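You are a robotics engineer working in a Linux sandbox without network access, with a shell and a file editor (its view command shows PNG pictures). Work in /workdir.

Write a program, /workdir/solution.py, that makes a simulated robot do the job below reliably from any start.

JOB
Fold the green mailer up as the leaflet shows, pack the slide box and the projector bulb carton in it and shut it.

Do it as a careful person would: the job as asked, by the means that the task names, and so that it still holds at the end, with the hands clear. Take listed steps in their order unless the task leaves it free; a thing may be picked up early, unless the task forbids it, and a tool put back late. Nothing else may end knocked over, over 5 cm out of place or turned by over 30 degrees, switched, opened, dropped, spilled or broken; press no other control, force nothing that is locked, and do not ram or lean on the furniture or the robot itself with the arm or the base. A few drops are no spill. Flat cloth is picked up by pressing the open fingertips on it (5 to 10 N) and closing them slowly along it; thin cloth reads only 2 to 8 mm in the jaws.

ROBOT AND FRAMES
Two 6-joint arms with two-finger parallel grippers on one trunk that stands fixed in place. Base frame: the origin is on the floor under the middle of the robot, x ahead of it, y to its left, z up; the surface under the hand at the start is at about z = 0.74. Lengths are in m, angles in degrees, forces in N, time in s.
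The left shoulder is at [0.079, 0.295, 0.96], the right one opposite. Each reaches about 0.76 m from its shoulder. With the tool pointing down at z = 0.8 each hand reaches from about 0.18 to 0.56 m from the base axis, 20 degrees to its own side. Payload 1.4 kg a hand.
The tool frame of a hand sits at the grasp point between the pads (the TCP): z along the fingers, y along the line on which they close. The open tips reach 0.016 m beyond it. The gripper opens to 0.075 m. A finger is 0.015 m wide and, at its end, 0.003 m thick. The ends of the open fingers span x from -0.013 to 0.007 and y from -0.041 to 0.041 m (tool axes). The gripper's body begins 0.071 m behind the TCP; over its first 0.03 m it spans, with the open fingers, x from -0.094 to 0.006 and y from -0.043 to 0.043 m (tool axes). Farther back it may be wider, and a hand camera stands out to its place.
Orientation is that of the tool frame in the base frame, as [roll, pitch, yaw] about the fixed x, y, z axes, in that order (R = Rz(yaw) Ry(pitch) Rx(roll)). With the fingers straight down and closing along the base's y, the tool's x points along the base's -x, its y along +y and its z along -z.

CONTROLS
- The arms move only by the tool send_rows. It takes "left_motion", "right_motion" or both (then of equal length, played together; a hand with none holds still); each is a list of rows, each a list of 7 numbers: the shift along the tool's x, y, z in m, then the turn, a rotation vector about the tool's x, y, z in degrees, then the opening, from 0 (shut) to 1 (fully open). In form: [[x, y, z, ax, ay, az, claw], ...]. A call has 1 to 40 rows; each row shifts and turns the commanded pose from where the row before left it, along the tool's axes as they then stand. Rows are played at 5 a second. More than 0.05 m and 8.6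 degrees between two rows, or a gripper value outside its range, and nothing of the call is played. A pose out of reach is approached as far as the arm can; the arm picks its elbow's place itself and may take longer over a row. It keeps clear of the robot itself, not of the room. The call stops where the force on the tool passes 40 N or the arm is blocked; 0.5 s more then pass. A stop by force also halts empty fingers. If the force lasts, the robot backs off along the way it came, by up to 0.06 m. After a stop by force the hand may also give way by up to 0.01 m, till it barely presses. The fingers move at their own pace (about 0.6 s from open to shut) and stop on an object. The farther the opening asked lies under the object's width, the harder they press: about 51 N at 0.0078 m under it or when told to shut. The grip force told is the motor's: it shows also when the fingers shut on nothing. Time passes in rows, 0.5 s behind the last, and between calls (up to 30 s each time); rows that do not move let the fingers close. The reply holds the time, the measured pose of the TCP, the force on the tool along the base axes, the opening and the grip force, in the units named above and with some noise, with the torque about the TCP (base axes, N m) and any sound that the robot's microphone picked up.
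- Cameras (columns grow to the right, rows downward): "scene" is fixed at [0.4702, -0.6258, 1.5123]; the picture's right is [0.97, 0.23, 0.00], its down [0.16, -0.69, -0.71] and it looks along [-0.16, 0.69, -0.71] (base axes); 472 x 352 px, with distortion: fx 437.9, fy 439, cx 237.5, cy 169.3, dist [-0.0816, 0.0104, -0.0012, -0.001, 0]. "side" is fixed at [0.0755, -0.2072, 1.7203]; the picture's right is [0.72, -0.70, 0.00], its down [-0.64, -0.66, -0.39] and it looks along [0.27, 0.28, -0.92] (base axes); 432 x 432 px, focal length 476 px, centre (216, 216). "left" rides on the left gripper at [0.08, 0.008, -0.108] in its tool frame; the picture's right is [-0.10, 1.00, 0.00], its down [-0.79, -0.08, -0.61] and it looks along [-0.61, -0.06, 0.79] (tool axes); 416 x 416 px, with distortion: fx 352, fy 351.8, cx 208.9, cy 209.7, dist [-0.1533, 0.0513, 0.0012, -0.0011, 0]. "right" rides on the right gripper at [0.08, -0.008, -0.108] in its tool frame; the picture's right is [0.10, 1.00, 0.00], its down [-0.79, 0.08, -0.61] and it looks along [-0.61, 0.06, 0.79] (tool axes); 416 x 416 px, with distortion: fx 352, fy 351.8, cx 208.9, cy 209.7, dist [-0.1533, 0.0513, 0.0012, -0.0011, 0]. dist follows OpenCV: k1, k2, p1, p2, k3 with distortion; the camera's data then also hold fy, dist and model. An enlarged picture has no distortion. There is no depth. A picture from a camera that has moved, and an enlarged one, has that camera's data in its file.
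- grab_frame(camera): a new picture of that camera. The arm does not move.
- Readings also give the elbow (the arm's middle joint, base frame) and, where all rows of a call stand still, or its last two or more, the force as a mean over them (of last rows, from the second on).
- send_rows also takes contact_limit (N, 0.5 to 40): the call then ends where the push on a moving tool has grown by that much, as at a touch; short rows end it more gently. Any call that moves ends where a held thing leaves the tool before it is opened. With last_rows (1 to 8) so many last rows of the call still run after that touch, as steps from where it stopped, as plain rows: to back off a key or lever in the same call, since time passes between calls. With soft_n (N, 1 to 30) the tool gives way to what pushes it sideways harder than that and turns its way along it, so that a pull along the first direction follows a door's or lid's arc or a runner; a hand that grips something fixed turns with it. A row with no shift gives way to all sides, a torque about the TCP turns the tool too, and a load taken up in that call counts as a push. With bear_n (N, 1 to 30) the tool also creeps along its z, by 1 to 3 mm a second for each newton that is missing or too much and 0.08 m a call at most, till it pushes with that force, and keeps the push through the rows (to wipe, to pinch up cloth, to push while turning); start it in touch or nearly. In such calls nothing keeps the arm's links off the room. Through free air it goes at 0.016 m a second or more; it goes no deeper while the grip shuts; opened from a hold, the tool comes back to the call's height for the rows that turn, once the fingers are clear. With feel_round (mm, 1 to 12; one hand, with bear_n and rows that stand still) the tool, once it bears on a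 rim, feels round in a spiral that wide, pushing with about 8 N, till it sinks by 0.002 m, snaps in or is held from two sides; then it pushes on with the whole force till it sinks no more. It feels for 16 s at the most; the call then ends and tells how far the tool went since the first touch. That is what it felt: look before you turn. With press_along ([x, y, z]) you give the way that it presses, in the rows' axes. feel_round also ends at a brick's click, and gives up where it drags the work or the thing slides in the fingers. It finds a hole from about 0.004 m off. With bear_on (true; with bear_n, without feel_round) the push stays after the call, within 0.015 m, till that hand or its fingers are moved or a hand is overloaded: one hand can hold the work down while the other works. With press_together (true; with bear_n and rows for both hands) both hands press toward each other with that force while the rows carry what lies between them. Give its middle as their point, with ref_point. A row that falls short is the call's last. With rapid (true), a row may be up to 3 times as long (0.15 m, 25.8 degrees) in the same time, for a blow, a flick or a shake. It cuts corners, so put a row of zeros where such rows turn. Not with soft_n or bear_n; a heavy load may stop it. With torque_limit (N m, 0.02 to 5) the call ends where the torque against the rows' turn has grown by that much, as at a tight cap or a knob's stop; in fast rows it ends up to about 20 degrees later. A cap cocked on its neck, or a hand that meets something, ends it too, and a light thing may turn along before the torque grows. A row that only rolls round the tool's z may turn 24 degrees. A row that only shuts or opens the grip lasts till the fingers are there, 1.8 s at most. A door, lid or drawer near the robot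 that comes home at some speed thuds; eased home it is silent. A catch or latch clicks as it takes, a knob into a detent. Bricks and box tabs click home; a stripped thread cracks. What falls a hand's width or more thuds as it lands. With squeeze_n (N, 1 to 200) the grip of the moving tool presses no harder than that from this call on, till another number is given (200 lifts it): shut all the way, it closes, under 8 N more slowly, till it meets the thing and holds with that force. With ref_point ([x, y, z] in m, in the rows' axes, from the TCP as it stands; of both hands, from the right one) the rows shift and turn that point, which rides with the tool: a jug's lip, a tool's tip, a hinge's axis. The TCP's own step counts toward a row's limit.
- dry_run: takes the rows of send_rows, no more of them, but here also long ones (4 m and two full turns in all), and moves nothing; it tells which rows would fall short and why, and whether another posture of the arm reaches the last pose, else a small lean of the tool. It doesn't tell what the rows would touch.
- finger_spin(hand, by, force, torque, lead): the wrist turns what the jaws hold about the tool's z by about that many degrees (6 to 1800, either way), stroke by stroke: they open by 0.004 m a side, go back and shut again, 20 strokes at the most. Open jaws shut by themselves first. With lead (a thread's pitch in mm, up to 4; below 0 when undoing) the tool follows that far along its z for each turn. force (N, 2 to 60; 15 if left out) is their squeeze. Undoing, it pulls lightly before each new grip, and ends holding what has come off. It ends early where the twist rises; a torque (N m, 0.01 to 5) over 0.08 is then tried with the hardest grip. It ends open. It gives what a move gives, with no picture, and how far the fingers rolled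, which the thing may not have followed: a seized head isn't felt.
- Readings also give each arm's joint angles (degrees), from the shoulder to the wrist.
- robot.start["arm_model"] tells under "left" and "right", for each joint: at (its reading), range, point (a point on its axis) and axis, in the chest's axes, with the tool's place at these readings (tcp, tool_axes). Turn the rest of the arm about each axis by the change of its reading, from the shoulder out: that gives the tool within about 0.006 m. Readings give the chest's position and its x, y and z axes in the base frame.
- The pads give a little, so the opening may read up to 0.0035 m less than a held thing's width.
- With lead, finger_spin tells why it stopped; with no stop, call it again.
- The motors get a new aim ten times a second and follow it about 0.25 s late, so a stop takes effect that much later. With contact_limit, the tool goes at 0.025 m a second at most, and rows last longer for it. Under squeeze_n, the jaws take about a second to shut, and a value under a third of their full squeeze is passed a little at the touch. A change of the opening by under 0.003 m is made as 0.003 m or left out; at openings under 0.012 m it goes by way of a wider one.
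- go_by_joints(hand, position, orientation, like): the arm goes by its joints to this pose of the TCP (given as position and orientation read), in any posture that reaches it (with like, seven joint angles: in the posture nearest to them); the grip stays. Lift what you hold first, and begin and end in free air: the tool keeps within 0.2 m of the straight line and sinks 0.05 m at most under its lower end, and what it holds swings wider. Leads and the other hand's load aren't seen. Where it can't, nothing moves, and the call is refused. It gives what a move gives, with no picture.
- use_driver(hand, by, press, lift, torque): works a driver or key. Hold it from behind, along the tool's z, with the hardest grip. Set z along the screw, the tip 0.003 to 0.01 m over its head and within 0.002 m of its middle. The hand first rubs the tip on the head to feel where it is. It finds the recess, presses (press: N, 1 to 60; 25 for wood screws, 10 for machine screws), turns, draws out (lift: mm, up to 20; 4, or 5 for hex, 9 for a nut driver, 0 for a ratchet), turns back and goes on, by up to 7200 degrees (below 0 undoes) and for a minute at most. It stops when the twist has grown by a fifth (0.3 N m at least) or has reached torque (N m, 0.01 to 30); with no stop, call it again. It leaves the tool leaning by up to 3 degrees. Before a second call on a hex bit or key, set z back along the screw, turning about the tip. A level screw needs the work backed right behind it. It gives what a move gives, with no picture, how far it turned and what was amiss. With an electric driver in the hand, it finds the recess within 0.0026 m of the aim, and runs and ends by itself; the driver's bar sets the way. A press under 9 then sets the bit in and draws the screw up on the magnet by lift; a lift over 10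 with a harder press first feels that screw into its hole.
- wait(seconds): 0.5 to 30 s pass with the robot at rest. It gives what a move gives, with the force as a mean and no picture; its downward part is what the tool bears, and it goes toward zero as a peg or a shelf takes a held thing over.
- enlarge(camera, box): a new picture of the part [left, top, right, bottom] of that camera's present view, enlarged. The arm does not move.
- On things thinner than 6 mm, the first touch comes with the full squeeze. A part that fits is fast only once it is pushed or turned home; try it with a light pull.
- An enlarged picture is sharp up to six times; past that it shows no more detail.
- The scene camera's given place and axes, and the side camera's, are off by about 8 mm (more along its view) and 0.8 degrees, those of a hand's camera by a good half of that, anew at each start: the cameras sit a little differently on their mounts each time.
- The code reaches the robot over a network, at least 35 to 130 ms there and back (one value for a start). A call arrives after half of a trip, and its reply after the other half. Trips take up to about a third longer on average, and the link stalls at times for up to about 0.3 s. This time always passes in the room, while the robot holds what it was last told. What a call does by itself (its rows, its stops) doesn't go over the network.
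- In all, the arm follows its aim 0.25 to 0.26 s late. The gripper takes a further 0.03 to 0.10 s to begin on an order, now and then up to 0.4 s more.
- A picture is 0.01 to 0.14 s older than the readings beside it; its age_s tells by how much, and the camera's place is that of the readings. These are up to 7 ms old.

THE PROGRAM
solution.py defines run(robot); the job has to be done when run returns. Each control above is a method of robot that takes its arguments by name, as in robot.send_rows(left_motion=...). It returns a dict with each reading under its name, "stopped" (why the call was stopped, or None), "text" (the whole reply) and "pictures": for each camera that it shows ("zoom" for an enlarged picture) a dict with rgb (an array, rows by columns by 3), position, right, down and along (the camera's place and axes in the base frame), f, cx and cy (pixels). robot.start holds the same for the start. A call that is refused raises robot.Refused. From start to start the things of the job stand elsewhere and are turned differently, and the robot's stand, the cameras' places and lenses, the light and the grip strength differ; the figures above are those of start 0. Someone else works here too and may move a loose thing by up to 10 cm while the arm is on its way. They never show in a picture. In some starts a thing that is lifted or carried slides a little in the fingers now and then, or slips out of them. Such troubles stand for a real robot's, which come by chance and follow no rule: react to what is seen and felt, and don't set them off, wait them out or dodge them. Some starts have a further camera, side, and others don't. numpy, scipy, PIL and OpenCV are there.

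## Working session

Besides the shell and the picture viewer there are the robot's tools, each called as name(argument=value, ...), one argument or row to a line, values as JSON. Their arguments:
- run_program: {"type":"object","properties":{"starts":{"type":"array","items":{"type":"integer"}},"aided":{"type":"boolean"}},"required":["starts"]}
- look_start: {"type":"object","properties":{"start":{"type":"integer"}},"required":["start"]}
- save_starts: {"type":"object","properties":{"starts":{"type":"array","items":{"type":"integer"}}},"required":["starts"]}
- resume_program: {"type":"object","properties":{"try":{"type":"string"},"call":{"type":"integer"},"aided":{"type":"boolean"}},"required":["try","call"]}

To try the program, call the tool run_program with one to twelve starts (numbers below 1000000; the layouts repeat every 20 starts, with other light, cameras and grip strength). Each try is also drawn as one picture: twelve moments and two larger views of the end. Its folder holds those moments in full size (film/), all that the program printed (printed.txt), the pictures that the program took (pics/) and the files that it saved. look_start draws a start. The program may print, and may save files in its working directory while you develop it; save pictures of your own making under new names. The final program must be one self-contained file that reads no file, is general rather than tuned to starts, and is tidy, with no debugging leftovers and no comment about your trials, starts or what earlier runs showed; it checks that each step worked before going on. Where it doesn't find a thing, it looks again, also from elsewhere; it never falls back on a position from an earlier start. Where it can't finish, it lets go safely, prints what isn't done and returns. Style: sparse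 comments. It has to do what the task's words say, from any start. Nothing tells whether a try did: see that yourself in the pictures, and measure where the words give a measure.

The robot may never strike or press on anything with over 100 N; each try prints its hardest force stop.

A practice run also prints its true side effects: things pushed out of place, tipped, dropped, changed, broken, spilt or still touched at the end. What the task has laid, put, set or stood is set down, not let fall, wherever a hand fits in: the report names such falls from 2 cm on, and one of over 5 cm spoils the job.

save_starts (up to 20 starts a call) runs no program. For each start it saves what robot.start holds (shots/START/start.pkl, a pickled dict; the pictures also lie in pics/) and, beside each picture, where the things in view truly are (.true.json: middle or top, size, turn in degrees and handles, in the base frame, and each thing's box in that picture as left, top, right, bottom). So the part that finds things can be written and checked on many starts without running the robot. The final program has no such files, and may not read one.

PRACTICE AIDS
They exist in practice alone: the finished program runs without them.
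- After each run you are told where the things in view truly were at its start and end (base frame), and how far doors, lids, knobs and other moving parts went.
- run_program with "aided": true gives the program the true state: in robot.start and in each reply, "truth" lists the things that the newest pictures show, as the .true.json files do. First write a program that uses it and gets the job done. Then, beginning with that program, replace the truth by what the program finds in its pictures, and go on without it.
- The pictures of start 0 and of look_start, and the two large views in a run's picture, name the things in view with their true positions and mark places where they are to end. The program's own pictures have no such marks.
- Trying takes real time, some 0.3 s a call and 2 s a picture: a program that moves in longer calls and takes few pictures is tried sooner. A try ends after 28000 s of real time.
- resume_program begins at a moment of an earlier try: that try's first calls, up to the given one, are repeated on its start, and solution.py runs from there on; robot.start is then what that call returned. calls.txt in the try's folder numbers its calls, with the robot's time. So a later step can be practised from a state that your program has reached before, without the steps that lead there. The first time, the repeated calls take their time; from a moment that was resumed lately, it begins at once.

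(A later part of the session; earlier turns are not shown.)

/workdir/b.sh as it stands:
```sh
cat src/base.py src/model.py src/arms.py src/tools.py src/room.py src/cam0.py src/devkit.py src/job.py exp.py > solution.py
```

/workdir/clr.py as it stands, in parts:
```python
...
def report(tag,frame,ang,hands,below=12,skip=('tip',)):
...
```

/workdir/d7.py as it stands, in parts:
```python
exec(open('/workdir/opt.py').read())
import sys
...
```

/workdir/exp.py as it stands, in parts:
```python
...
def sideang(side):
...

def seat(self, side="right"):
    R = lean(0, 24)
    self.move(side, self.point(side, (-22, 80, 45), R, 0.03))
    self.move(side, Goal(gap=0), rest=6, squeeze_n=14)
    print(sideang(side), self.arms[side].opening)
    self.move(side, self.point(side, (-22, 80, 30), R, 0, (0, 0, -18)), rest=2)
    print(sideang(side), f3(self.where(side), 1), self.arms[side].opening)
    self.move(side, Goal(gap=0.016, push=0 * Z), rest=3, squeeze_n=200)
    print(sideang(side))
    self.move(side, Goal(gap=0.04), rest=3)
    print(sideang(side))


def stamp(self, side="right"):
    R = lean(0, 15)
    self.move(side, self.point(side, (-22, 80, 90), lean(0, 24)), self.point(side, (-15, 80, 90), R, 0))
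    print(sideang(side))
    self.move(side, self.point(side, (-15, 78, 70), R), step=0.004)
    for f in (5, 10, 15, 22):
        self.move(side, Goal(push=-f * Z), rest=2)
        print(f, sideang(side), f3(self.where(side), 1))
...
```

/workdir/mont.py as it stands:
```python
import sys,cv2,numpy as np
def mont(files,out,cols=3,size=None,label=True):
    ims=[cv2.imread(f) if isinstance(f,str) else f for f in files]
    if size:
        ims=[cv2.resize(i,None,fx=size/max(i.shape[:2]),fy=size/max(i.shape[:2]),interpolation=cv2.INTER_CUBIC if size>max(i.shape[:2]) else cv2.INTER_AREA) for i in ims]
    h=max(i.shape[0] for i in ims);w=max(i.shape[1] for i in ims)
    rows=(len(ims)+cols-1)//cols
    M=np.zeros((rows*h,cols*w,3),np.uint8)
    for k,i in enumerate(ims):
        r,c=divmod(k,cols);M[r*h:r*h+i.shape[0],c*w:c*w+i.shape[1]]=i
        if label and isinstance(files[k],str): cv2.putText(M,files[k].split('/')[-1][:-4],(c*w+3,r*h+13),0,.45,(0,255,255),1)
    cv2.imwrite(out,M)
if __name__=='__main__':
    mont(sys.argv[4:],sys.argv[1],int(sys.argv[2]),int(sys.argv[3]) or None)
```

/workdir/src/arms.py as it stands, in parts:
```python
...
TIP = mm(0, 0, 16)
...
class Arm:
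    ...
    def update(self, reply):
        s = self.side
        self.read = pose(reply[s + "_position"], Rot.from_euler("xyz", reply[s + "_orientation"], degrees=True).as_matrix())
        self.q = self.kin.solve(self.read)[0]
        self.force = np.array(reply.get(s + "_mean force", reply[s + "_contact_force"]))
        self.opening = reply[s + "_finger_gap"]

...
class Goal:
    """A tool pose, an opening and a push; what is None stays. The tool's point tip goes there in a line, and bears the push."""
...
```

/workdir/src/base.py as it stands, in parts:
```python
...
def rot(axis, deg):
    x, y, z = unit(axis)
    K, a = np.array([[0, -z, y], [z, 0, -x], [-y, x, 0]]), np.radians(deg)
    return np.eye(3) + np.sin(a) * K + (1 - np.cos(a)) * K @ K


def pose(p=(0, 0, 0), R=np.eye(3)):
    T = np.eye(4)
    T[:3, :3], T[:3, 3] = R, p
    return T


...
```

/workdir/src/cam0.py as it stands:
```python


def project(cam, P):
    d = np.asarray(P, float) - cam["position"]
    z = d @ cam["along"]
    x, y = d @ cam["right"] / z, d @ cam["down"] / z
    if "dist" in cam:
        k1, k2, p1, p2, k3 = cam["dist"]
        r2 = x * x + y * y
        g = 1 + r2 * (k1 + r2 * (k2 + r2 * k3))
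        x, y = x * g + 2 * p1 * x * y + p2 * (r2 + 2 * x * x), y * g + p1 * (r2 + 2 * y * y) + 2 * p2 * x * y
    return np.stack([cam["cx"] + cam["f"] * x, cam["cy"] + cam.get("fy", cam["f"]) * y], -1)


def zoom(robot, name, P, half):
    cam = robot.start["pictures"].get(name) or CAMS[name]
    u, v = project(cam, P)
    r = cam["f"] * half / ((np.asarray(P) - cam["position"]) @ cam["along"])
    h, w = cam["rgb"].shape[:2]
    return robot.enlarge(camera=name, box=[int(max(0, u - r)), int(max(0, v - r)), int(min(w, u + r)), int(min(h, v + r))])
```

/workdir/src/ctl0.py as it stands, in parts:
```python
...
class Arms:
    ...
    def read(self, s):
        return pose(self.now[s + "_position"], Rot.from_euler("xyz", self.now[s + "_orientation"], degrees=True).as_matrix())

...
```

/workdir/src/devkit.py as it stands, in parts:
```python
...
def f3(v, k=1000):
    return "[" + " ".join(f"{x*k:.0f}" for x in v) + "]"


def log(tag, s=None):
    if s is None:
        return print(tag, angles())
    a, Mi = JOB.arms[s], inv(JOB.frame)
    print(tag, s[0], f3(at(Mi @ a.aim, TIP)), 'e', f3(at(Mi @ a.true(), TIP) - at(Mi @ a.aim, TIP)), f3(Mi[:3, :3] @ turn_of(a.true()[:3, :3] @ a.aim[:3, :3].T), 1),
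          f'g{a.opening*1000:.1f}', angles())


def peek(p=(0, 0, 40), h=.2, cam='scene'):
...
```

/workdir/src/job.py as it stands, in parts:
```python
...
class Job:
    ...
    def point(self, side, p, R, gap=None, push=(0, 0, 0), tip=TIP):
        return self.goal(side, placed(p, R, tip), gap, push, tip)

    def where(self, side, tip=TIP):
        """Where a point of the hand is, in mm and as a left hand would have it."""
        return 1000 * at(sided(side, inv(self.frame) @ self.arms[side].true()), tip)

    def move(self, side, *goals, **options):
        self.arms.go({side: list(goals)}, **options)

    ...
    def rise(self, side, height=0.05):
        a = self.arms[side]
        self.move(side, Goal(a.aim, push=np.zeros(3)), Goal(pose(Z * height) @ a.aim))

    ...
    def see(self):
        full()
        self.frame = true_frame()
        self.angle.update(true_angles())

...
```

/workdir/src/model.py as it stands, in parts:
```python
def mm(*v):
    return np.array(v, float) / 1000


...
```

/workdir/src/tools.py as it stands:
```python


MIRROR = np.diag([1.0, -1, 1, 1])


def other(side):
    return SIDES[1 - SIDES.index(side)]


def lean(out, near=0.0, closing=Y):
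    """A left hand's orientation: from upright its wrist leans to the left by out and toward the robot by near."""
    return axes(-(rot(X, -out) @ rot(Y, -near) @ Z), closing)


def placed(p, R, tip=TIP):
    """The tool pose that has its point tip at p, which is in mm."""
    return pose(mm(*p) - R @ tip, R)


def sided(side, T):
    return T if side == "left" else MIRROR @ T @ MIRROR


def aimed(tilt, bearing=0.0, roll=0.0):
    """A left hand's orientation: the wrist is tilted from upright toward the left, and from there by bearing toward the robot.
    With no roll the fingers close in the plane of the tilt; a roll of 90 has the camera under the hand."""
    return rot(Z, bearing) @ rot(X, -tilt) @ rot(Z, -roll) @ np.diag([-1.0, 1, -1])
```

resume_program(
  try="073_start18",
  call=284,
  aided=true,
)

```text
start 18: the program ran to its end; ended at 448 s after 27 calls; force stops 0; side effects: ml box is still touched; picture: runs/074_start18/film.png
truly, at the start (base frame, m): green mailer middle [0.336, -0.103, 0.741], turned -91.0 degrees; slide box middle [0.49, 0.253, 0.749], turned -8.0 degrees; green mailer inside top [0.34, -0.103, 0.743], turned -91.0 degrees; projector bulb carton middle [0.543, -0.367, 0.749], turned -74.0 degrees; pump strainer middle [0.375, 0.65, 0.904], turned -90.0 degrees; pump housing middle [0.384, 0.642, 0.869], turned -90.0 degrees; pump gasket middle [0.375, 0.65, 0.841], turned -90.0 degrees; scrap tray middle [0.45, 0.415, 0.754], turned -90.0 degrees; worn impeller middle [0.27, 0.46, 0.753], turned -90.0 degrees; pump motor middle [0.375, 0.65, 0.828], turned -90.0 degrees; knurled panel nut middle [0.26, -0.551, 0.755], turned -90.0 degrees; knurled panel nut middle [0.26, -0.609, 0.755], turned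 -90.0 degrees; cartridge fuse middle [0.321, -0.58, 0.761], turned -90.0 degrees; cartridge fuse middle [0.369, -0.58, 0.761], turned -90.0 degrees; fuse parts board middle [0.35, -0.58, 0.752], turned -90.0 degrees; main plug middle [0.44, -0.58, 0.772], turned -90.0 degrees
truly, at the end (base frame, m): green mailer middle [0.402, -0.028, 0.741], turned -93.0 degrees; slide box middle [0.461, 0.286, 0.749], turned -1.0 degrees; green mailer inside top [0.406, -0.029, 0.743], turned -93.0 degrees; projector bulb carton middle [0.543, -0.367, 0.749], turned -74.0 degrees; green mailer left front ear middle [0.373, 0.053, 0.775], turned to 90.3 degrees (shut 90.0, open 0.0); green mailer front wall middle [0.347, -0.026, 0.773], turned to 83.2 degrees (shut 90.0, open 0.0); green mailer left back ear middle [0.439, 0.051, 0.775], turned to 88.5 degrees (shut 90.0, open 0.0); green mailer right inner wall middle [0.398, -0.125, 0.81], turned to 65.6 degrees (shut 90.0, open 0.0); green mailer back wall middle [0.458, -0.031, 0.774], turned to 81.7 degrees (shut 90.0, open 0.0); green mailer left outer wall middle [0.407, 0.088, 0.742], turned to 0.6 degrees (shut 90.0, open 0.0); green mailer right lid wing middle [0.466, -0.127, 0.855], turned to 0.1 degrees (shut 90.0, open 0.0); green mailer right wall top middle [0.396, -0.154, 0.794], turned to 41.7 degrees (shut 90.0, open 0.0); green mailer right front ear middle [0.366, -0.107, 0.775], turned to 89.3 degrees (shut 90.0, open 0.0); green mailer right back ear middle [0.432, -0.111, 0.775], turned to 86.5 degrees (shut 90.0, open 0.0); green mailer right outer wall middle [0.397, -0.133, 0.766], turned to 49.5 degrees (shut 90.0, open 0.0); green mailer left wall top middle [0.409, 0.123, 0.742], turned to -0.0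 degrees (shut 90.0, open 0.0)
truly, parts that move: green mailer left front ear turns from 90 (shut) to 0 (open) degrees: 90.3 at the start, 90.3 to 90.3 on the way, 90.3 at the end; green mailer right inner wall turns from 90 (shut) to 0 (open) degrees: 19.1 at the start, 19.1 to 113.9 on the way, 65.6 at the end; green mailer front wall turns from 90 (shut) to 0 (open) degrees: 84.5 at the start, 83.2 to 84.5 on the way, 83.2 at the end; green mailer left back ear turns from 90 (shut) to 0 (open) degrees: 88.5 at the start, 88.5 to 88.5 on the way, 88.5 at the end; green mailer left outer wall turns from 90 (shut) to 0 (open) degrees: 0.6 at the start, 0.6 to 0.6 on the way, 0.6 at the end; green mailer right wall top turns from 90 (shut) to 0 (open) degrees: -0.2 at the start, -0.2 to 77 on the way, 41.7 at the end; green mailer left lid wing turns from 90 (shut) to 0 (open) degrees: -1.1 at the start, -1.1 to -1.1 on the way, -1.1 at the end; green mailer right lid wing turns from 90 (shut) to 0 (open) degrees: 0.1 at the start, 0.1 to 0.1 on the way, 0.1 at the end
90 66 114 0.0088
90 70 110 [-18 75 34] 0.009
90 68 107
89 62 96
== seat done at call 294, t=434
52 42 66
5 50 45 72 [-16 78 68]
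10 50 45 72 [-15 78 68]
15 50 45 73 [-14 77 69]
22 49 45 73 [-15 78 68]
stamped r [-15 -78 120] e [-1 -0 -1] [-0 0 0] g0.0 ba=82 fr=83 Lbaea=88 Lfrea=90 Rbaea=86 Rfrea=89 Rin=66 Rou=50 Rto=42 | [0.402, -0.028, 0.741] y-3 t0
== stamp done at call 311, t=448
```

```bash
cd /workdir && python3 - <<'E'
s=open('exp.py').read()
s=s[:s.index('def seat')]+'''def seat(self, side="right"):
    R = lean(0, 48)
    self.move(side, self.point(side, (-22, 80, 32), lean(0, 24), 0.013), rest=3)
    self.rise("left", 0.09)
    self.move("left", self.point("left", (-20, 170, 110), lean(15, 0, X)))
    self.move(side, self.point(side, (28, 80, 28), R, 0.0105), step=0.015, turn=5, rest=3, squeeze_n=10)
    print(sideang(side), self.arms[side].opening)
    for z, f in ((20, 2), (15, 6), (14, 12), (13, 18), (13, 26)):
        self.move(side, self.point(side, (28, 80, z), R, push=(0, 0, -f)), step=0.004, rest=2) if 0 else self.move(side, Goal(self.point(side, (28, 80, z), R).T, push=-f * Z, tip=mm(6, 0, -68)), step=0.004, rest=2)
        print(f, sideang(side), f3(self.where(side), 1), self.arms[side].force)
    peek((0, -80, 50), 0.12)
    self.move(side, Goal(gap=0.04, push=0 * Z), rest=3, squeeze_n=200)
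    self.rise(side, 0.08)
    self.see()
    log('stamped', side)


Job.seat = seat
Job.STAGES += ["seat"]
'''
open('exp.py','w').write(s)
E
sh b.sh
```

```text
(no output)
```

resume_program(
  try="073_start18",
  call=284,
  aided=true,
)

```text
start 18: the program ran to its end; ended at 446 s after 23 calls; force stops 0; side effects: ml box right side is still touched; ml box right inner is still touched; picture: runs/075_start18/film.png
truly, at the start (base frame, m): green mailer middle [0.336, -0.103, 0.741], turned -91.0 degrees; slide box middle [0.49, 0.253, 0.749], turned -8.0 degrees; green mailer inside top [0.34, -0.103, 0.743], turned -91.0 degrees; projector bulb carton middle [0.543, -0.367, 0.749], turned -74.0 degrees; pump strainer middle [0.375, 0.65, 0.904], turned -90.0 degrees; pump housing middle [0.384, 0.642, 0.869], turned -90.0 degrees; pump gasket middle [0.375, 0.65, 0.841], turned -90.0 degrees; scrap tray middle [0.45, 0.415, 0.754], turned -90.0 degrees; worn impeller middle [0.27, 0.46, 0.753], turned -90.0 degrees; pump motor middle [0.375, 0.65, 0.828], turned -90.0 degrees; knurled panel nut middle [0.26, -0.551, 0.755], turned -90.0 degrees; knurled panel nut middle [0.26, -0.609, 0.755], turned -90.0 degrees; cartridge fuse middle [0.321, -0.58, 0.761], turned -90.0 degrees; cartridge fuse middle [0.369, -0.58, 0.761], turned -90.0 degrees; fuse parts board middle [0.35, -0.58, 0.752], turned -90.0 degrees; main plug middle [0.44, -0.58, 0.772], turned -90.0 degrees
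truly, at the end (base frame, m): green mailer middle [0.407, -0.046, 0.774], turned -92.0 degrees; slide box middle [0.461, 0.286, 0.749], turned -1.0 degrees; green mailer inside top [0.411, -0.046, 0.773], turned -92.0 degrees; projector bulb carton middle [0.543, -0.367, 0.749], turned -74.0 degrees; green mailer right front ear middle [0.391, -0.123, 0.827], turned to 87.9 degrees (shut 90.0, open 0.0); green mailer right inner wall middle [0.433, -0.101, 0.824], turned to 79.6 degrees (shut 90.0, open 0.0); green mailer right wall top middle [0.439, -0.131, 0.836], turned to 44.9 degrees (shut 90.0, open 0.0); green mailer right outer wall middle [0.421, -0.131, 0.806], turned to 84.4 degrees (shut 90.0, open 0.0); green mailer right back ear middle [0.454, -0.127, 0.79], turned to 87.7 degrees (shut 90.0, open 0.0); green mailer front wall middle [0.372, -0.042, 0.83], turned to 77.0 degrees (shut 90.0, open 0.0); green mailer left inner wall middle [0.415, 0.141, 0.769], turned to 1.0 degrees (shut 90.0, open 0.0); green mailer left wall top middle [0.413, 0.106, 0.768], turned to 1.1 degrees (shut 90.0, open 0.0); green mailer left front ear middle [0.396, 0.037, 0.818], turned to 90.3 degrees (shut 90.0, open 0.0); green mailer back wall middle [0.474, -0.048, 0.771], turned to 76.7 degrees (shut 90.0, open 0.0); green mailer right lid wing middle [0.528, -0.142, 0.835], turned to 0.1 degrees (shut 90.0, open 0.0); green mailer left outer wall middle [0.411, 0.07, 0.769], turned to 2.8 degrees (shut 90.0, open 0.0)
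truly, parts that move: green mailer right front ear turns from 90 (shut) to 0 (open) degrees: 89.3 at the start, 87.9 to 89.6 on the way, 87.9 at the end; green mailer right inner wall turns from 90 (shut) to 0 (open) degrees: 99 at the start, 79.6 to 114.9 on the way, 79.6 at the end; green mailer right outer wall turns from 90 (shut) to 0 (open) degrees: 89 at the start, 84.4 to 90.1 on the way, 84.4 at the end; green mailer right wall top turns from 90 (shut) to 0 (open) degrees: 62.8 at the start, 44.9 to 65.6 on the way, 44.9 at the end; green mailer left front ear turns from 90 (shut) to 0 (open) degrees: 90.3 at the start, 90.3 to 90.3 on the way, 90.3 at the end; green mailer front wall turns from 90 (shut) to 0 (open) degrees: 83.3 at the start, 77 to 83.3 on the way, 77 at the end; green mailer right back ear turns from 90 (shut) to 0 (open) degrees: 89.2 at the start, 87.7 to 89.6 on the way, 87.7 at the end; green mailer left back ear turns from 90 (shut) to 0 (open) degrees: 88.5 at the start, 88.5 to 88.5 on the way, 88.5 at the end
90 65 112 0.0107
2 90 65 113 [34 77 28] [-1.25 -0.89  6.42]
6 90 64 114 [33 78 20] [0.91 0.03 6.35]
12 90 64 115 [28 80 14] [ 0.21 -0.36 11.26]
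18 90 64 115 [29 79 13] [-0.49 -1.42 17.75]
26 90 64 115 [28 80 11] [-5.600e-01  2.000e-02  2.377e+01]
stamped r [7 -56 93] e [-2 1 -2] [-0 0 1] g39.7 ba=77 fr=77 Lfrea=90 Lin=1 Lou=3 Lto=1 Rbaea=88 Rfrea=88 Rin=86 Rou=87 Rto=50 | [0.417, -0.054, 0.78] y2 t21
== seat done at call 307, t=446
```

```bash
cd /workdir && ls runs/075_start18/pics/*.png | xargs -n1 basename | tr '\n' ' '; python3 mont.py v/a.png 2 700 $(ls runs/075_start18/pics/*zoom.png | head -1) $(ls runs/075_start18/pics/*side.png | tail -2 | head -1)
```

```text
341_side.png 343_side.png 345_side.png 347_side.png 349_side.png 351_side.png 352_zoom.png 356_side.png 357_left.png 358_right.png 359_zoom.png 
```

View /workdir/v/a.png

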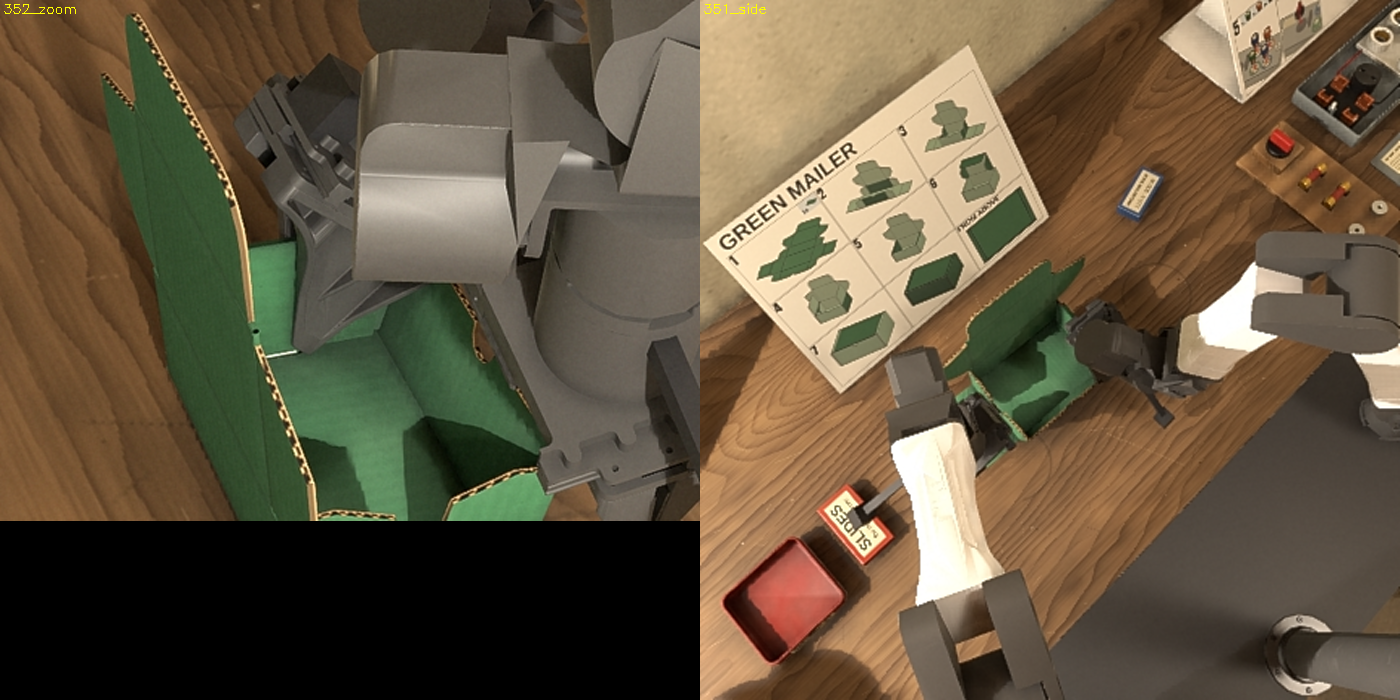

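```bash
cd /workdir
cat > d9.py <<'E'
exec(open('/workdir/opt.py').read())
M=pose([.40,-.01,.7415])
def P(side,p,R,tip=TIP): return M@sided(side,placed(p,R,tip))
E={'back':85,'front':86,'left back ear':90,'left front ear':90,'right back ear':90,'right front ear':90}
for side in ('right',):
  h=other(side)
  for (v,z,R),(hv,hz,out),A in (((68,80,lean(30,24)),(34,2,15),(92,12,35)),((58,62,lean(25,24)),(34,2,15),(92,70,40)),((58,62,lean(25,24)),(-20,65,25),(92,70,40)),((58,62,lean(25,24)),(-32,42,25),(90,75,50)),
      ((77,68,rot(X,-5)@rot(Y,-8)@rot(Z,80)@lean(0)),(-32,42,25),(90,75,50)),((77,68,rot(X,-5)@rot(Y,-8)@rot(Z,80)@lean(0)),(-72,20,25),(90,90,90)),((77,68,rot(X,-12)@rot(Y,-8)@rot(Z,80)@lean(0)),(-72,20,30),(90,90,90)),((77,68,lean(10,20)),(-72,20,30),(90,90,90))):
    a=dict(E); a.update(dict(zip([side+' outer',side+' top',side+' inner'],A)))
    report(str((v,z,hv,hz)),M,a,{side:(P(side,(-15,v,z),R),0),h:(P(h,(-15,hv,hz),lean(out,18)),0)},9)
E
OMP_NUM_THREADS=1 python3 d9.py
```

```text
(68, 80, 34, 2) | r q[26, 15, 130, -1, 76, 23] sp45 finger/Rinner:3 | l q[37, 37, 112, 8, 89, 34] sp63 finger/lid:2 rail/Lfront ear:2 rail/Lwing:3 finger/Lwing:5 rail/lid:6 finger/Lfront ear:7 finger/table:7 | LR rail/tip:78
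(58, 62, 34, 2) | r q[29, 20, 128, 0, 82, 26] sp47 finger/Rinner:1 finger/Rtop:5 | l q[37, 37, 112, 8, 89, 34] sp63 finger/lid:2 rail/Lfront ear:2 rail/Lwing:3 finger/Lwing:5 rail/lid:6 finger/Lfront ear:7 finger/table:7 | LR rail/finger:70
(58, 62, -20, 65) | r q[29, 20, 128, 0, 82, 26] sp47 finger/Rinner:1 finger/Rtop:5 | l q[40, 31, 107, 12, 84, 37] sp68 rail/lid:7 finger/lid:7 | LR rail/rail:20
(58, 62, -32, 42) | r q[29, 20, 128, 0, 82, 26] sp47 finger/Rinner:4 finger/Rtop:6 | l q[41, 36, 106, 8, 84, 38] sp69 rail/lid:5 finger/lid:5 | LR rail/rail:15
(77, 68, -32, 42) | r q[27, 23, 115, 32, 89, 107] sp11 finger/Rinner:8 finger/Rtop:8 | l q[41, 36, 106, 8, 84, 38] sp69 rail/lid:5 finger/lid:5 | LR cyl/cam:4
(77, 68, -72, 20) | r q[27, 23, 115, 32, 89, 107] sp11  | l q[45, 43, 98, 8, 86, 42] sp75 finger/Rinner:2 rail/lid:3 finger/lid:3 finger/Rtop:5 finger/Rfront ear:6 | LR cyl/cam:-18
(77, 68, -72, 20) | r q[23, 22, 119, 26, 82, 105] sp13 finger/Router:9 finger/Rtop:9 | l q[44, 42, 103, 1, 82, 41] sp72 rail/lid:2 finger/lid:3 finger/Rinner:3 finger/Rfront ear:7 finger/Rtop:8 | LR j4/cam:-5
(77, 68, -72, 20) | r q[31, 22, 116, 20, 92, 29] sp59 finger/Rtop:8 finger/Router:8 | l q[44, 42, 103, 1, 82, 41] sp72 rail/lid:2 finger/lid:3 finger/Rinner:3 finger/Rfront ear:7 finger/Rtop:8 | LR rail/finger:-3
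```

```bash
cd /workdir && cat > d9.py <<'E'
exec(open('/workdir/opt.py').read())
M=pose([.40,-.01,.7415])
def P(side,p,R,tip=TIP): return M@sided(side,placed(p,R,tip))
E={'back':86,'front':86,'left back ear':90,'left front ear':90,'right back ear':90,'right front ear':90}
R=rot(X,-35)@rot(Y,-6)@rot(Z,85)@lean(0)
for side in ('right','left'):
  h=other(side)
  if side=='left': E.update({'right outer':90,'right top':90,'right inner':90})
  for (v,z),(hv,hz,out),A in (((150,50),(38,5,8),(42,2,20)),((72,80),(38,5,8),(92,12,35)),((64,66),(38,5,8),(92,70,40)),((64,66),(-15,70,15),(92,70,40)),((64,66),(-32,42,20),(90,75,50)),((64,66),(-72,24,20),(90,90,90))):
    a=dict(E); a.update(dict(zip([side+' outer',side+' top',side+' inner'],A)))
    report(str((v,z,hv,hz)),M,a,{side:(P(side,(-12,v,z),R),0),h:(P(h,(-13,hv,hz),lean(out,22)),0)},9)
E
OMP_NUM_THREADS=1 python3 d9.py
```

```text
(150, 50, 38, 5) | r q[0, 30, 127, 16, 55, 89] sp29 finger/Rinner:5 | l q[40, 37, 110, 11, 98, 37] sp65 finger/lid:5 rail/Lfront ear:7 rail/Lwing:9 | LR j4/cam:146
(72, 80, 38, 5) | r q[14, 24, 126, 13, 58, 106] sp12 finger/Rinner:8 | l q[40, 37, 110, 11, 98, 37] sp65 finger/lid:5 rail/Lfront ear:7 rail/Lwing:9 | LR rail/tip:73
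(64, 66, 38, 5) | r q[15, 27, 127, 9, 59, 107] sp11 finger/Router:-2 finger/Rtop:-2 finger/Rinner:1 finger/Rfront ear:8 | l q[40, 37, 110, 11, 98, 37] sp65 finger/lid:5 rail/Lfront ear:7 rail/Lwing:9 | LR j4/cam:64
(64, 66, -15, 70) | r q[15, 27, 127, 9, 59, 107] sp11 finger/Router:-2 finger/Rtop:-2 finger/Rinner:1 finger/Rfront ear:8 | l q[43, 32, 102, 20, 95, 39] sp68  | LR j4/cam:39
(64, 66, -32, 42) | r q[15, 27, 127, 9, 59, 107] sp11 finger/Rtop:-2 finger/Router:-2 finger/Rinner:1 finger/Rfront ear:8 | l q[44, 36, 105, 10, 92, 39] sp70 finger/lid:7 rail/lid:9 | LR finger/tip:26
(64, 66, -72, 24) | r q[15, 27, 127, 9, 59, 107] sp11 finger/Rtop:-2 finger/Router:-2 finger/Rinner:2 finger/Rfront ear:8 | l q[47, 43, 96, 11, 93, 43] sp75 finger/Rinner:1 finger/Rtop:2 finger/Rfront ear:5 finger/lid:6 rail/lid:8 finger/Router:8 finger/Rback ear:9 | LR j4/cam:-10
(150, 50, 38, 5) | l q[4, 29, 128, 13, 56, 94] sp24 finger/Linner:5 | r q[37, 35, 114, 9, 97, 34] sp61 rail/Router:4 rail/Rtop:4 finger/lid:5 rail/Rinner:5 finger/Rtop:7 finger/Rinner:7 rail/Rfront ear:7 rail/Rwing:9 | LR cam/j4:148
(72, 80, 38, 5) | l q[17, 25, 126, 11, 59, 109] sp9 finger/Linner:8 | r q[37, 35, 114, 9, 97, 34] sp61 rail/Router:4 rail/Rtop:4 finger/lid:5 rail/Rinner:5 finger/Rtop:7 finger/Rinner:7 rail/Rfront ear:7 rail/Rwing:9 | LR tip/rail:73
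(64, 66, 38, 5) | l q[19, 28, 126, 7, 60, 111] sp7 finger/Louter:-2 finger/Ltop:-2 finger/Linner:1 finger/Lfront ear:8 | r q[37, 35, 114, 9, 97, 34] sp61 rail/Router:4 rail/Rtop:4 finger/lid:5 rail/Rinner:5 finger/Rtop:7 finger/Rinner:7 rail/Rfront ear:7 rail/Rwing:9 | LR cam/j4:66
(64, 66, -15, 70) | l q[19, 28, 126, 7, 60, 111] sp7 finger/Louter:-2 finger/Ltop:-2 finger/Linner:1 finger/Lfront ear:8 | r q[41, 29, 106, 19, 94, 37] sp69  | LR cam/j4:41
(64, 66, -32, 42) | l q[19, 28, 126, 7, 60, 111] sp7 finger/Ltop:-2 finger/Louter:-2 finger/Linner:1 finger/Lfront ear:8 | r q[41, 33, 109, 9, 91, 37] sp66 finger/lid:7 rail/lid:9 | LR tip/finger:26
(64, 66, -72, 24) | l q[19, 28, 126, 7, 60, 111] sp7 finger/Ltop:-2 finger/Louter:-2 finger/Linner:2 finger/Lfront ear:8 | r q[45, 40, 101, 9, 93, 41] sp74 finger/Linner:1 finger/Ltop:2 finger/Lfront ear:5 finger/lid:6 rail/lid:8 finger/Louter:8 finger/Lback ear:9 | LR cam/j4:-9
```

```bash
cd /workdir && cat b.sh && wc -l src/*.py && cat src/base.py src/model.py src/arms.py src/tools.py
```

```text
cat src/base.py src/model.py src/arms.py src/tools.py src/room.py src/cam0.py src/devkit.py src/job.py exp.py > solution.py
   23 src/aid.py
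  119 src/arms.py
  101 src/base.py
   20 src/cam0.py
   72 src/ctl0.py
  112 src/devkit.py
  369 src/job.py
  155 src/job_old1.py
   45 src/model.py
   55 src/room.py
   27 src/tools.py
 1098 total
import time

import cv2
import numpy as np
from scipy.optimize import least_squares
from scipy.spatial.transform import Rotation as Rot

X, Y, Z = np.eye(3)
SIDES = ("left", "right")


def unit(v):
    v = np.asarray(v, float)
    return v / np.sqrt(v @ v)


def rot(axis, deg):
    x, y, z = unit(axis)
    K, a = np.array([[0, -z, y], [z, 0, -x], [-y, x, 0]]), np.radians(deg)
    return np.eye(3) + np.sin(a) * K + (1 - np.cos(a)) * K @ K


def pose(p=(0, 0, 0), R=np.eye(3)):
    T = np.eye(4)
    T[:3, :3], T[:3, 3] = R, p
    return T


def inv(T):
    return pose(-T[:3, :3].T @ T[:3, 3], T[:3, :3].T)


def at(T, p):
    return np.asarray(p, float) @ T[:3, :3].T + T[:3, 3]


def about(point, axis, deg):
    R = rot(axis, deg)
    return pose(point - R @ np.asarray(point, float), R)


def turn_of(R):
    return Rot.from_matrix(R).as_rotvec(degrees=True)


def axes(z, y):
    """Tool orientation with the fingers along z, closing as nearly along y as they can."""
    z = unit(z)
    x = unit(np.cross(y, z))
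    return np.column_stack([x, np.cross(z, x), z])


def blend(A, B, s):
    R = A[:3, :3] @ Rot.from_rotvec(s * turn_of(A[:3, :3].T @ B[:3, :3]), degrees=True).as_matrix()
    return pose(A[:3, 3] + s * (B[:3, 3] - A[:3, 3]), R)


def swing(a, b, axis):
    """The angle about axis that takes a toward b."""
    return np.degrees(np.arctan2(np.cross(a, b) @ axis, a @ b - (a @ axis) * (b @ axis)))


class Kin:
    """One arm's kinematics in the base frame."""

    def __init__(self, model, chest):
        use = [0, 1, 3, 4, 5, 6]
        self.q0 = np.array(model["at"])[use]
        self.lo, self.hi = np.array(model["range"])[use].T
        self.point = p = np.array(model["point"])[use] + chest
        self.axis = a = np.array([unit(model["axis"][i]) for i in use])
        self.tool = pose(np.add(model["tcp"], chest), Rot.from_matrix(np.array(model["tool_axes"]).T).as_matrix())
        self.wrist = p[5] + (p[4] - p[5]) @ a[5] * a[5]

    def chain(self, q):
        """The tool's pose, and each joint's place and axis."""
        R, t, points, spins = np.eye(3), np.zeros(3), [], []
        for a, p, d in zip(self.axis, self.point, q - self.q0):
            points.append(R @ p + t)
            spins.append(R @ a)
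            J = rot(a, d)
            R, t = R @ J, t + R @ (p - J @ p)
        return pose(t, R) @ self.tool, np.array(points), np.array(spins)

    def solve(self, T):
        """Joint angles for the pose T, and the degrees to spare at the tightest joint (below 0: out of reach)."""
        p, a, w = self.point, self.axis, self.wrist
        D = T @ inv(self.tool)
        pan = swing(w - p[0], at(D, w) - p[0], a[0])
        D = about(p[0], a[0], -pan) @ D
        roll = D[:3, :3] @ a[5]
        bend = np.degrees(np.arccos(np.clip(roll @ a[1], -1, 1)) - np.arccos(a[5] @ a[1])) * np.sign(np.cross(a[1], a[5]) @ a[4])
        pitch = swing(rot(a[4], bend) @ a[5], roll, a[1])
        spin = swing(a[4], (rot(a[1], pitch) @ rot(a[4], bend)).T @ D[:3, :3] @ a[4], a[5])
        upper, fore = p[2] - p[1], p[3] - p[2]
        span = at(D, w) - rot(a[1], pitch) @ (w - p[3]) - p[1]
        cosine = (span @ span - upper @ upper - fore @ fore) / (2 * np.linalg.norm(upper) * np.linalg.norm(fore))
        elbow = np.degrees(np.arccos(np.clip(cosine, -1, 1))) - swing(upper, fore, a[1])
        lift = swing(upper + rot(a[1], elbow) @ fore, span, a[1])
        q = (self.q0 + [pan, lift, elbow, pitch - lift - elbow, bend, spin] + 180) % 360 - 180
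        return q, min((q - self.lo).min(), (self.hi - q).min(), 200 * (0.99 - cosine))


def mm(*v):
    return np.array(v, float) / 1000


HALF = 0.0015


def blank():
    """The mailer's panels as name: (parent, hinge point, hinge axis, outline). Its x points to the lid, its y to the left."""
    def both(*half):
        return mm(*half, *[(u, -v) for u, v in half[::-1]])

    panels = {
        "base": (None, None, None, both((-51.7, 83.3), (51.7, 83.3))),
        "front": ("base", mm(-51.7, 0, 0), Y, both((-106.3, 0.1), (-109.2, 7.1), (-116.3, 10), (-116.3, 80), (-51.7, 80))),
        "back": ("base", mm(51.7, 0, 0), -Y, both((51.7, 80), (116.7, 80))),
        "lid": ("back", mm(116.7, 0, 0), -Y, both((116.7, 72), (216.5, 72))),
        "tuck": ("lid", mm(216.5, 0, 0), -Y, both((216.5, 67.5), (254.6, 67.5), (264.6, 64.8), (271.9, 57.5), (274.6, 47.5))),
    }
    ear = [(54.8, 80), (54.8, 123.6), (58.5, 127.2), (98.7, 127.2), (113, 101.7), (113.5, 80)]
    wing = [(119.5, 72), (122, 84.3), (126.8, 96.5), (134, 106.6), (145.4, 116.7), (161.6, 128), (190, 128), (208.5, 72)]
    for side, s in (("left", 1), ("right", -1)):
        for name, parent, hinge, outline in (
                ("front ear", "front", 80, [(-u, v) for u, v in ear]),
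                ("back ear", "back", 80, ear),
                ("wing", "lid", 72, wing),
                ("outer", "base", 83.3, [(-53, 83.3), (-53, 148.3), (53, 148.3), (53, 83.3)]),
                ("top", side + " outer", 148.3, [(-48.8, 148.3), (-48.7, 155.3), (48.7, 155.3), (48.8, 148.3)]),
                ("inner", side + " top", 155.3, [(-48.7, 155.3), (-46, 218.3), (46, 218.3), (48.7, 155.3)])):
            panels[side + " " + name] = (parent, mm(0, s * hinge, 0), s * X, mm(*outline) * [1, s])
    return panels


PANELS = blank()
CREASES = list(PANELS)[1:]


def panel_poses(frame, angle):
    out = {"base": frame}
    for name in CREASES:
        parent, point, axis, _ = PANELS[name]
        out[name] = out[parent] @ about(point, axis, angle[name]) if angle.get(name) else out[parent]
    return out


STIFF = np.array([80.0, 80, 80, 10, 10, 10])
FLEX = np.array([0, 0.01, 0.16, 0.33, 0, 0])
SLACK = np.array([0.13, 0.36, 0.16, 0.2, 0.23, 0.17])
FULL = 0.075
TIP = mm(0, 0, 16)


class Trouble(Exception):
    pass


class Arm:
    """One arm: turns true poses into commands, and readings into true poses."""

    def __init__(self, side, start):
        self.side = side
        self.kin = Kin(start["arm_model"][side], np.array(start["chest position"]))
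        self.offset, self.mount = np.zeros(6), np.eye(4)
        self.update(start)
        self.gap = self.opening
        self.resync()

    def resync(self):
        self.push, self.way = np.zeros((2, 6))
        self.cmd, self.aim = self.read, self.true()
        self.aim_q = self.kin.solve(self.aim)[0]

    def update(self, reply):
        s = self.side
        self.read = pose(reply[s + "_position"], Rot.from_euler("xyz", reply[s + "_orientation"], degrees=True).as_matrix())
        self.q = self.kin.solve(self.read)[0]
        self.force = np.array(reply.get(s + "_mean force", reply[s + "_contact_force"]))
        self.opening = reply[s + "_finger_gap"]

    def torques(self, q, push):
        """Joint torques from the arm's weight, and from a push: a force and a torque at the TCP."""
        F, p, a = self.kin.chain(q)
        centres = np.array([p[0], (p[1] + p[2]) / 2, (p[2] + p[3]) / 2, p[4], p[5], at(F, [-0.04, 0, -0.08])])
        weights = 9.81 * np.array([0, 1.2, 1.0, 0.5, 0.4, 0.7])
        moment = np.cumsum((weights[:, None] * centres)[::-1], 0)[::-1] - np.cumsum(weights[::-1])[::-1, None] * p
        return (a * np.cross(moment, -Z)).sum(1), np.cross(a, F[:3, 3] - p) @ push[:3] + a @ push[3:]

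    def true_q(self):
        return self.q + self.offset + FLEX * np.subtract(*self.torques(self.q, self.push))

    def true(self):
        return self.kin.chain(self.true_q())[0]

    def row(self, T, gap, push, tip):
        """The row that takes the tool to the true pose T, where it pushes with that force. At the end of its reach it leans about its tip."""
        for leaned in range(16):
            q, spare = self.kin.solve(T)
            way = np.clip(self.way + (q - self.aim_q) / 0.08, -1, 1)
            weight, load = self.torques(q, push)
            cmd = self.kin.chain(q - self.offset - FLEX * (weight - load) + np.degrees(load / STIFF) + SLACK * way)[0]
            if spare > -3 and self.kin.solve(cmd)[1] > 1.5:
                break
            T = about(at(T, tip), np.cross(T[:3, 2], (at(T, -10 * TIP) - self.kin.point[0]) * [1, 1, 0]), 1) @ T
        else:
            raise Trouble(f"the {self.side} hand cannot reach {T[:3, 3].round(3)} ({q.round()})")
        if leaned: print(f'~{leaned}', end=' ')
        D = inv(self.cmd) @ cmd
        self.aim, self.aim_q, self.way, self.gap, self.push, self.cmd = T, q, way, gap, push, cmd
        return [*map(float, D[:3, 3]), *map(float, turn_of(D[:3, :3])), float(np.clip(gap / FULL, 0, 1))]


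class Goal:
    """A tool pose, an opening and a push; what is None stays. The tool's point tip goes there in a line, and bears the push."""

    def __init__(self, T=None, gap=None, push=None, tip=TIP, twist=0.0):
        self.T, self.gap, self.push, self.tip, self.twist = T, gap, push, tip, twist


class Arms:
    def __init__(self, robot):
        self.robot, self.now = robot, robot.start
        self.arm = {s: Arm(s, robot.start) for s in SIDES}

    def __getitem__(self, side):
        return self.arm[side]

    def take(self, reply):
        self.now = reply
        for a in self.arm.values():
            a.update(reply)

    def wait(self, seconds):
        self.take(self.robot.wait(seconds=seconds))

    def go(self, paths, step=0.03, turn=7.5, rest=0, **options):
        """Moves the hands through their lists of goals, in step with each other."""
        paths = {s: p if isinstance(p, list) else [p] for s, p in paths.items()}
        rows = {s: [] for s in paths}
        for k in range(max(map(len, paths.values()))):
            legs, n = {}, 1
            for s, path in paths.items():
                a, g = self[s], path[k] if k < len(path) else Goal()
                A, B = a.aim @ pose(g.tip), (a.aim if g.T is None else g.T) @ pose(g.tip)
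                push = a.push if g.push is None else np.r_[g.push, np.cross(B[:3, :3] @ g.tip, g.push) + g.twist * Z]
                legs[s] = (A, B, g.tip, np.r_[a.gap, a.push], np.r_[a.gap if g.gap is None else g.gap, push])
                n = max(n, np.linalg.norm(B[:3, 3] - A[:3, 3]) / step, np.linalg.norm(turn_of(A[:3, :3].T @ B[:3, :3])) / turn,
                        np.linalg.norm(push - a.push) / 5)
            for f in np.linspace(0, 1, int(np.ceil(n - 1e-6)) + 1)[1:]:
                for s, (A, B, tip, old, new) in legs.items():
                    mix = old + f * (new - old)
                    rows[s].append(self[s].row(blend(A, B, f) @ pose(-tip), mix[0], mix[1:], tip))
        for r in rows.values():
            r += [[0.0] * 6 + r[-1][6:]] * rest
        if any(np.linalg.norm(r[:3]) > 0.049 or np.linalg.norm(r[3:6]) > 8.5 for rs in rows.values() for r in rs):
            options["rapid"] = True
        for i in range(0, len(next(iter(rows.values()))), 40):
            self.take(self.robot.send_rows(**{s + "_motion": r[i:i + 40] for s, r in rows.items()}, **options))
            short = [line for line in self.now["text"].split("\n") if "short" in line]
            if short or self.now["stopped"]:
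                for s in rows:
                    self[s].resync()
                raise Trouble(f"a move ended early: {self.now['stopped'] or short[0]}")


MIRROR = np.diag([1.0, -1, 1, 1])


def other(side):
    return SIDES[1 - SIDES.index(side)]


def lean(out, near=0.0, closing=Y):
    """A left hand's orientation: from upright its wrist leans to the left by out and toward the robot by near."""
    return axes(-(rot(X, -out) @ rot(Y, -near) @ Z), closing)


def placed(p, R, tip=TIP):
    """The tool pose that has its point tip at p, which is in mm."""
    return pose(mm(*p) - R @ tip, R)


def sided(side, T):
    return T if side == "left" else MIRROR @ T @ MIRROR


def aimed(tilt, bearing=0.0, roll=0.0):
    """A left hand's orientation: the wrist is tilted from upright toward the left, and from there by bearing toward the robot.
    With no roll the fingers close in the plane of the tilt; a roll of 90 has the camera under the hand."""
    return rot(Z, bearing) @ rot(X, -tilt) @ rot(Z, -roll) @ np.diag([-1.0, 1, -1])
```

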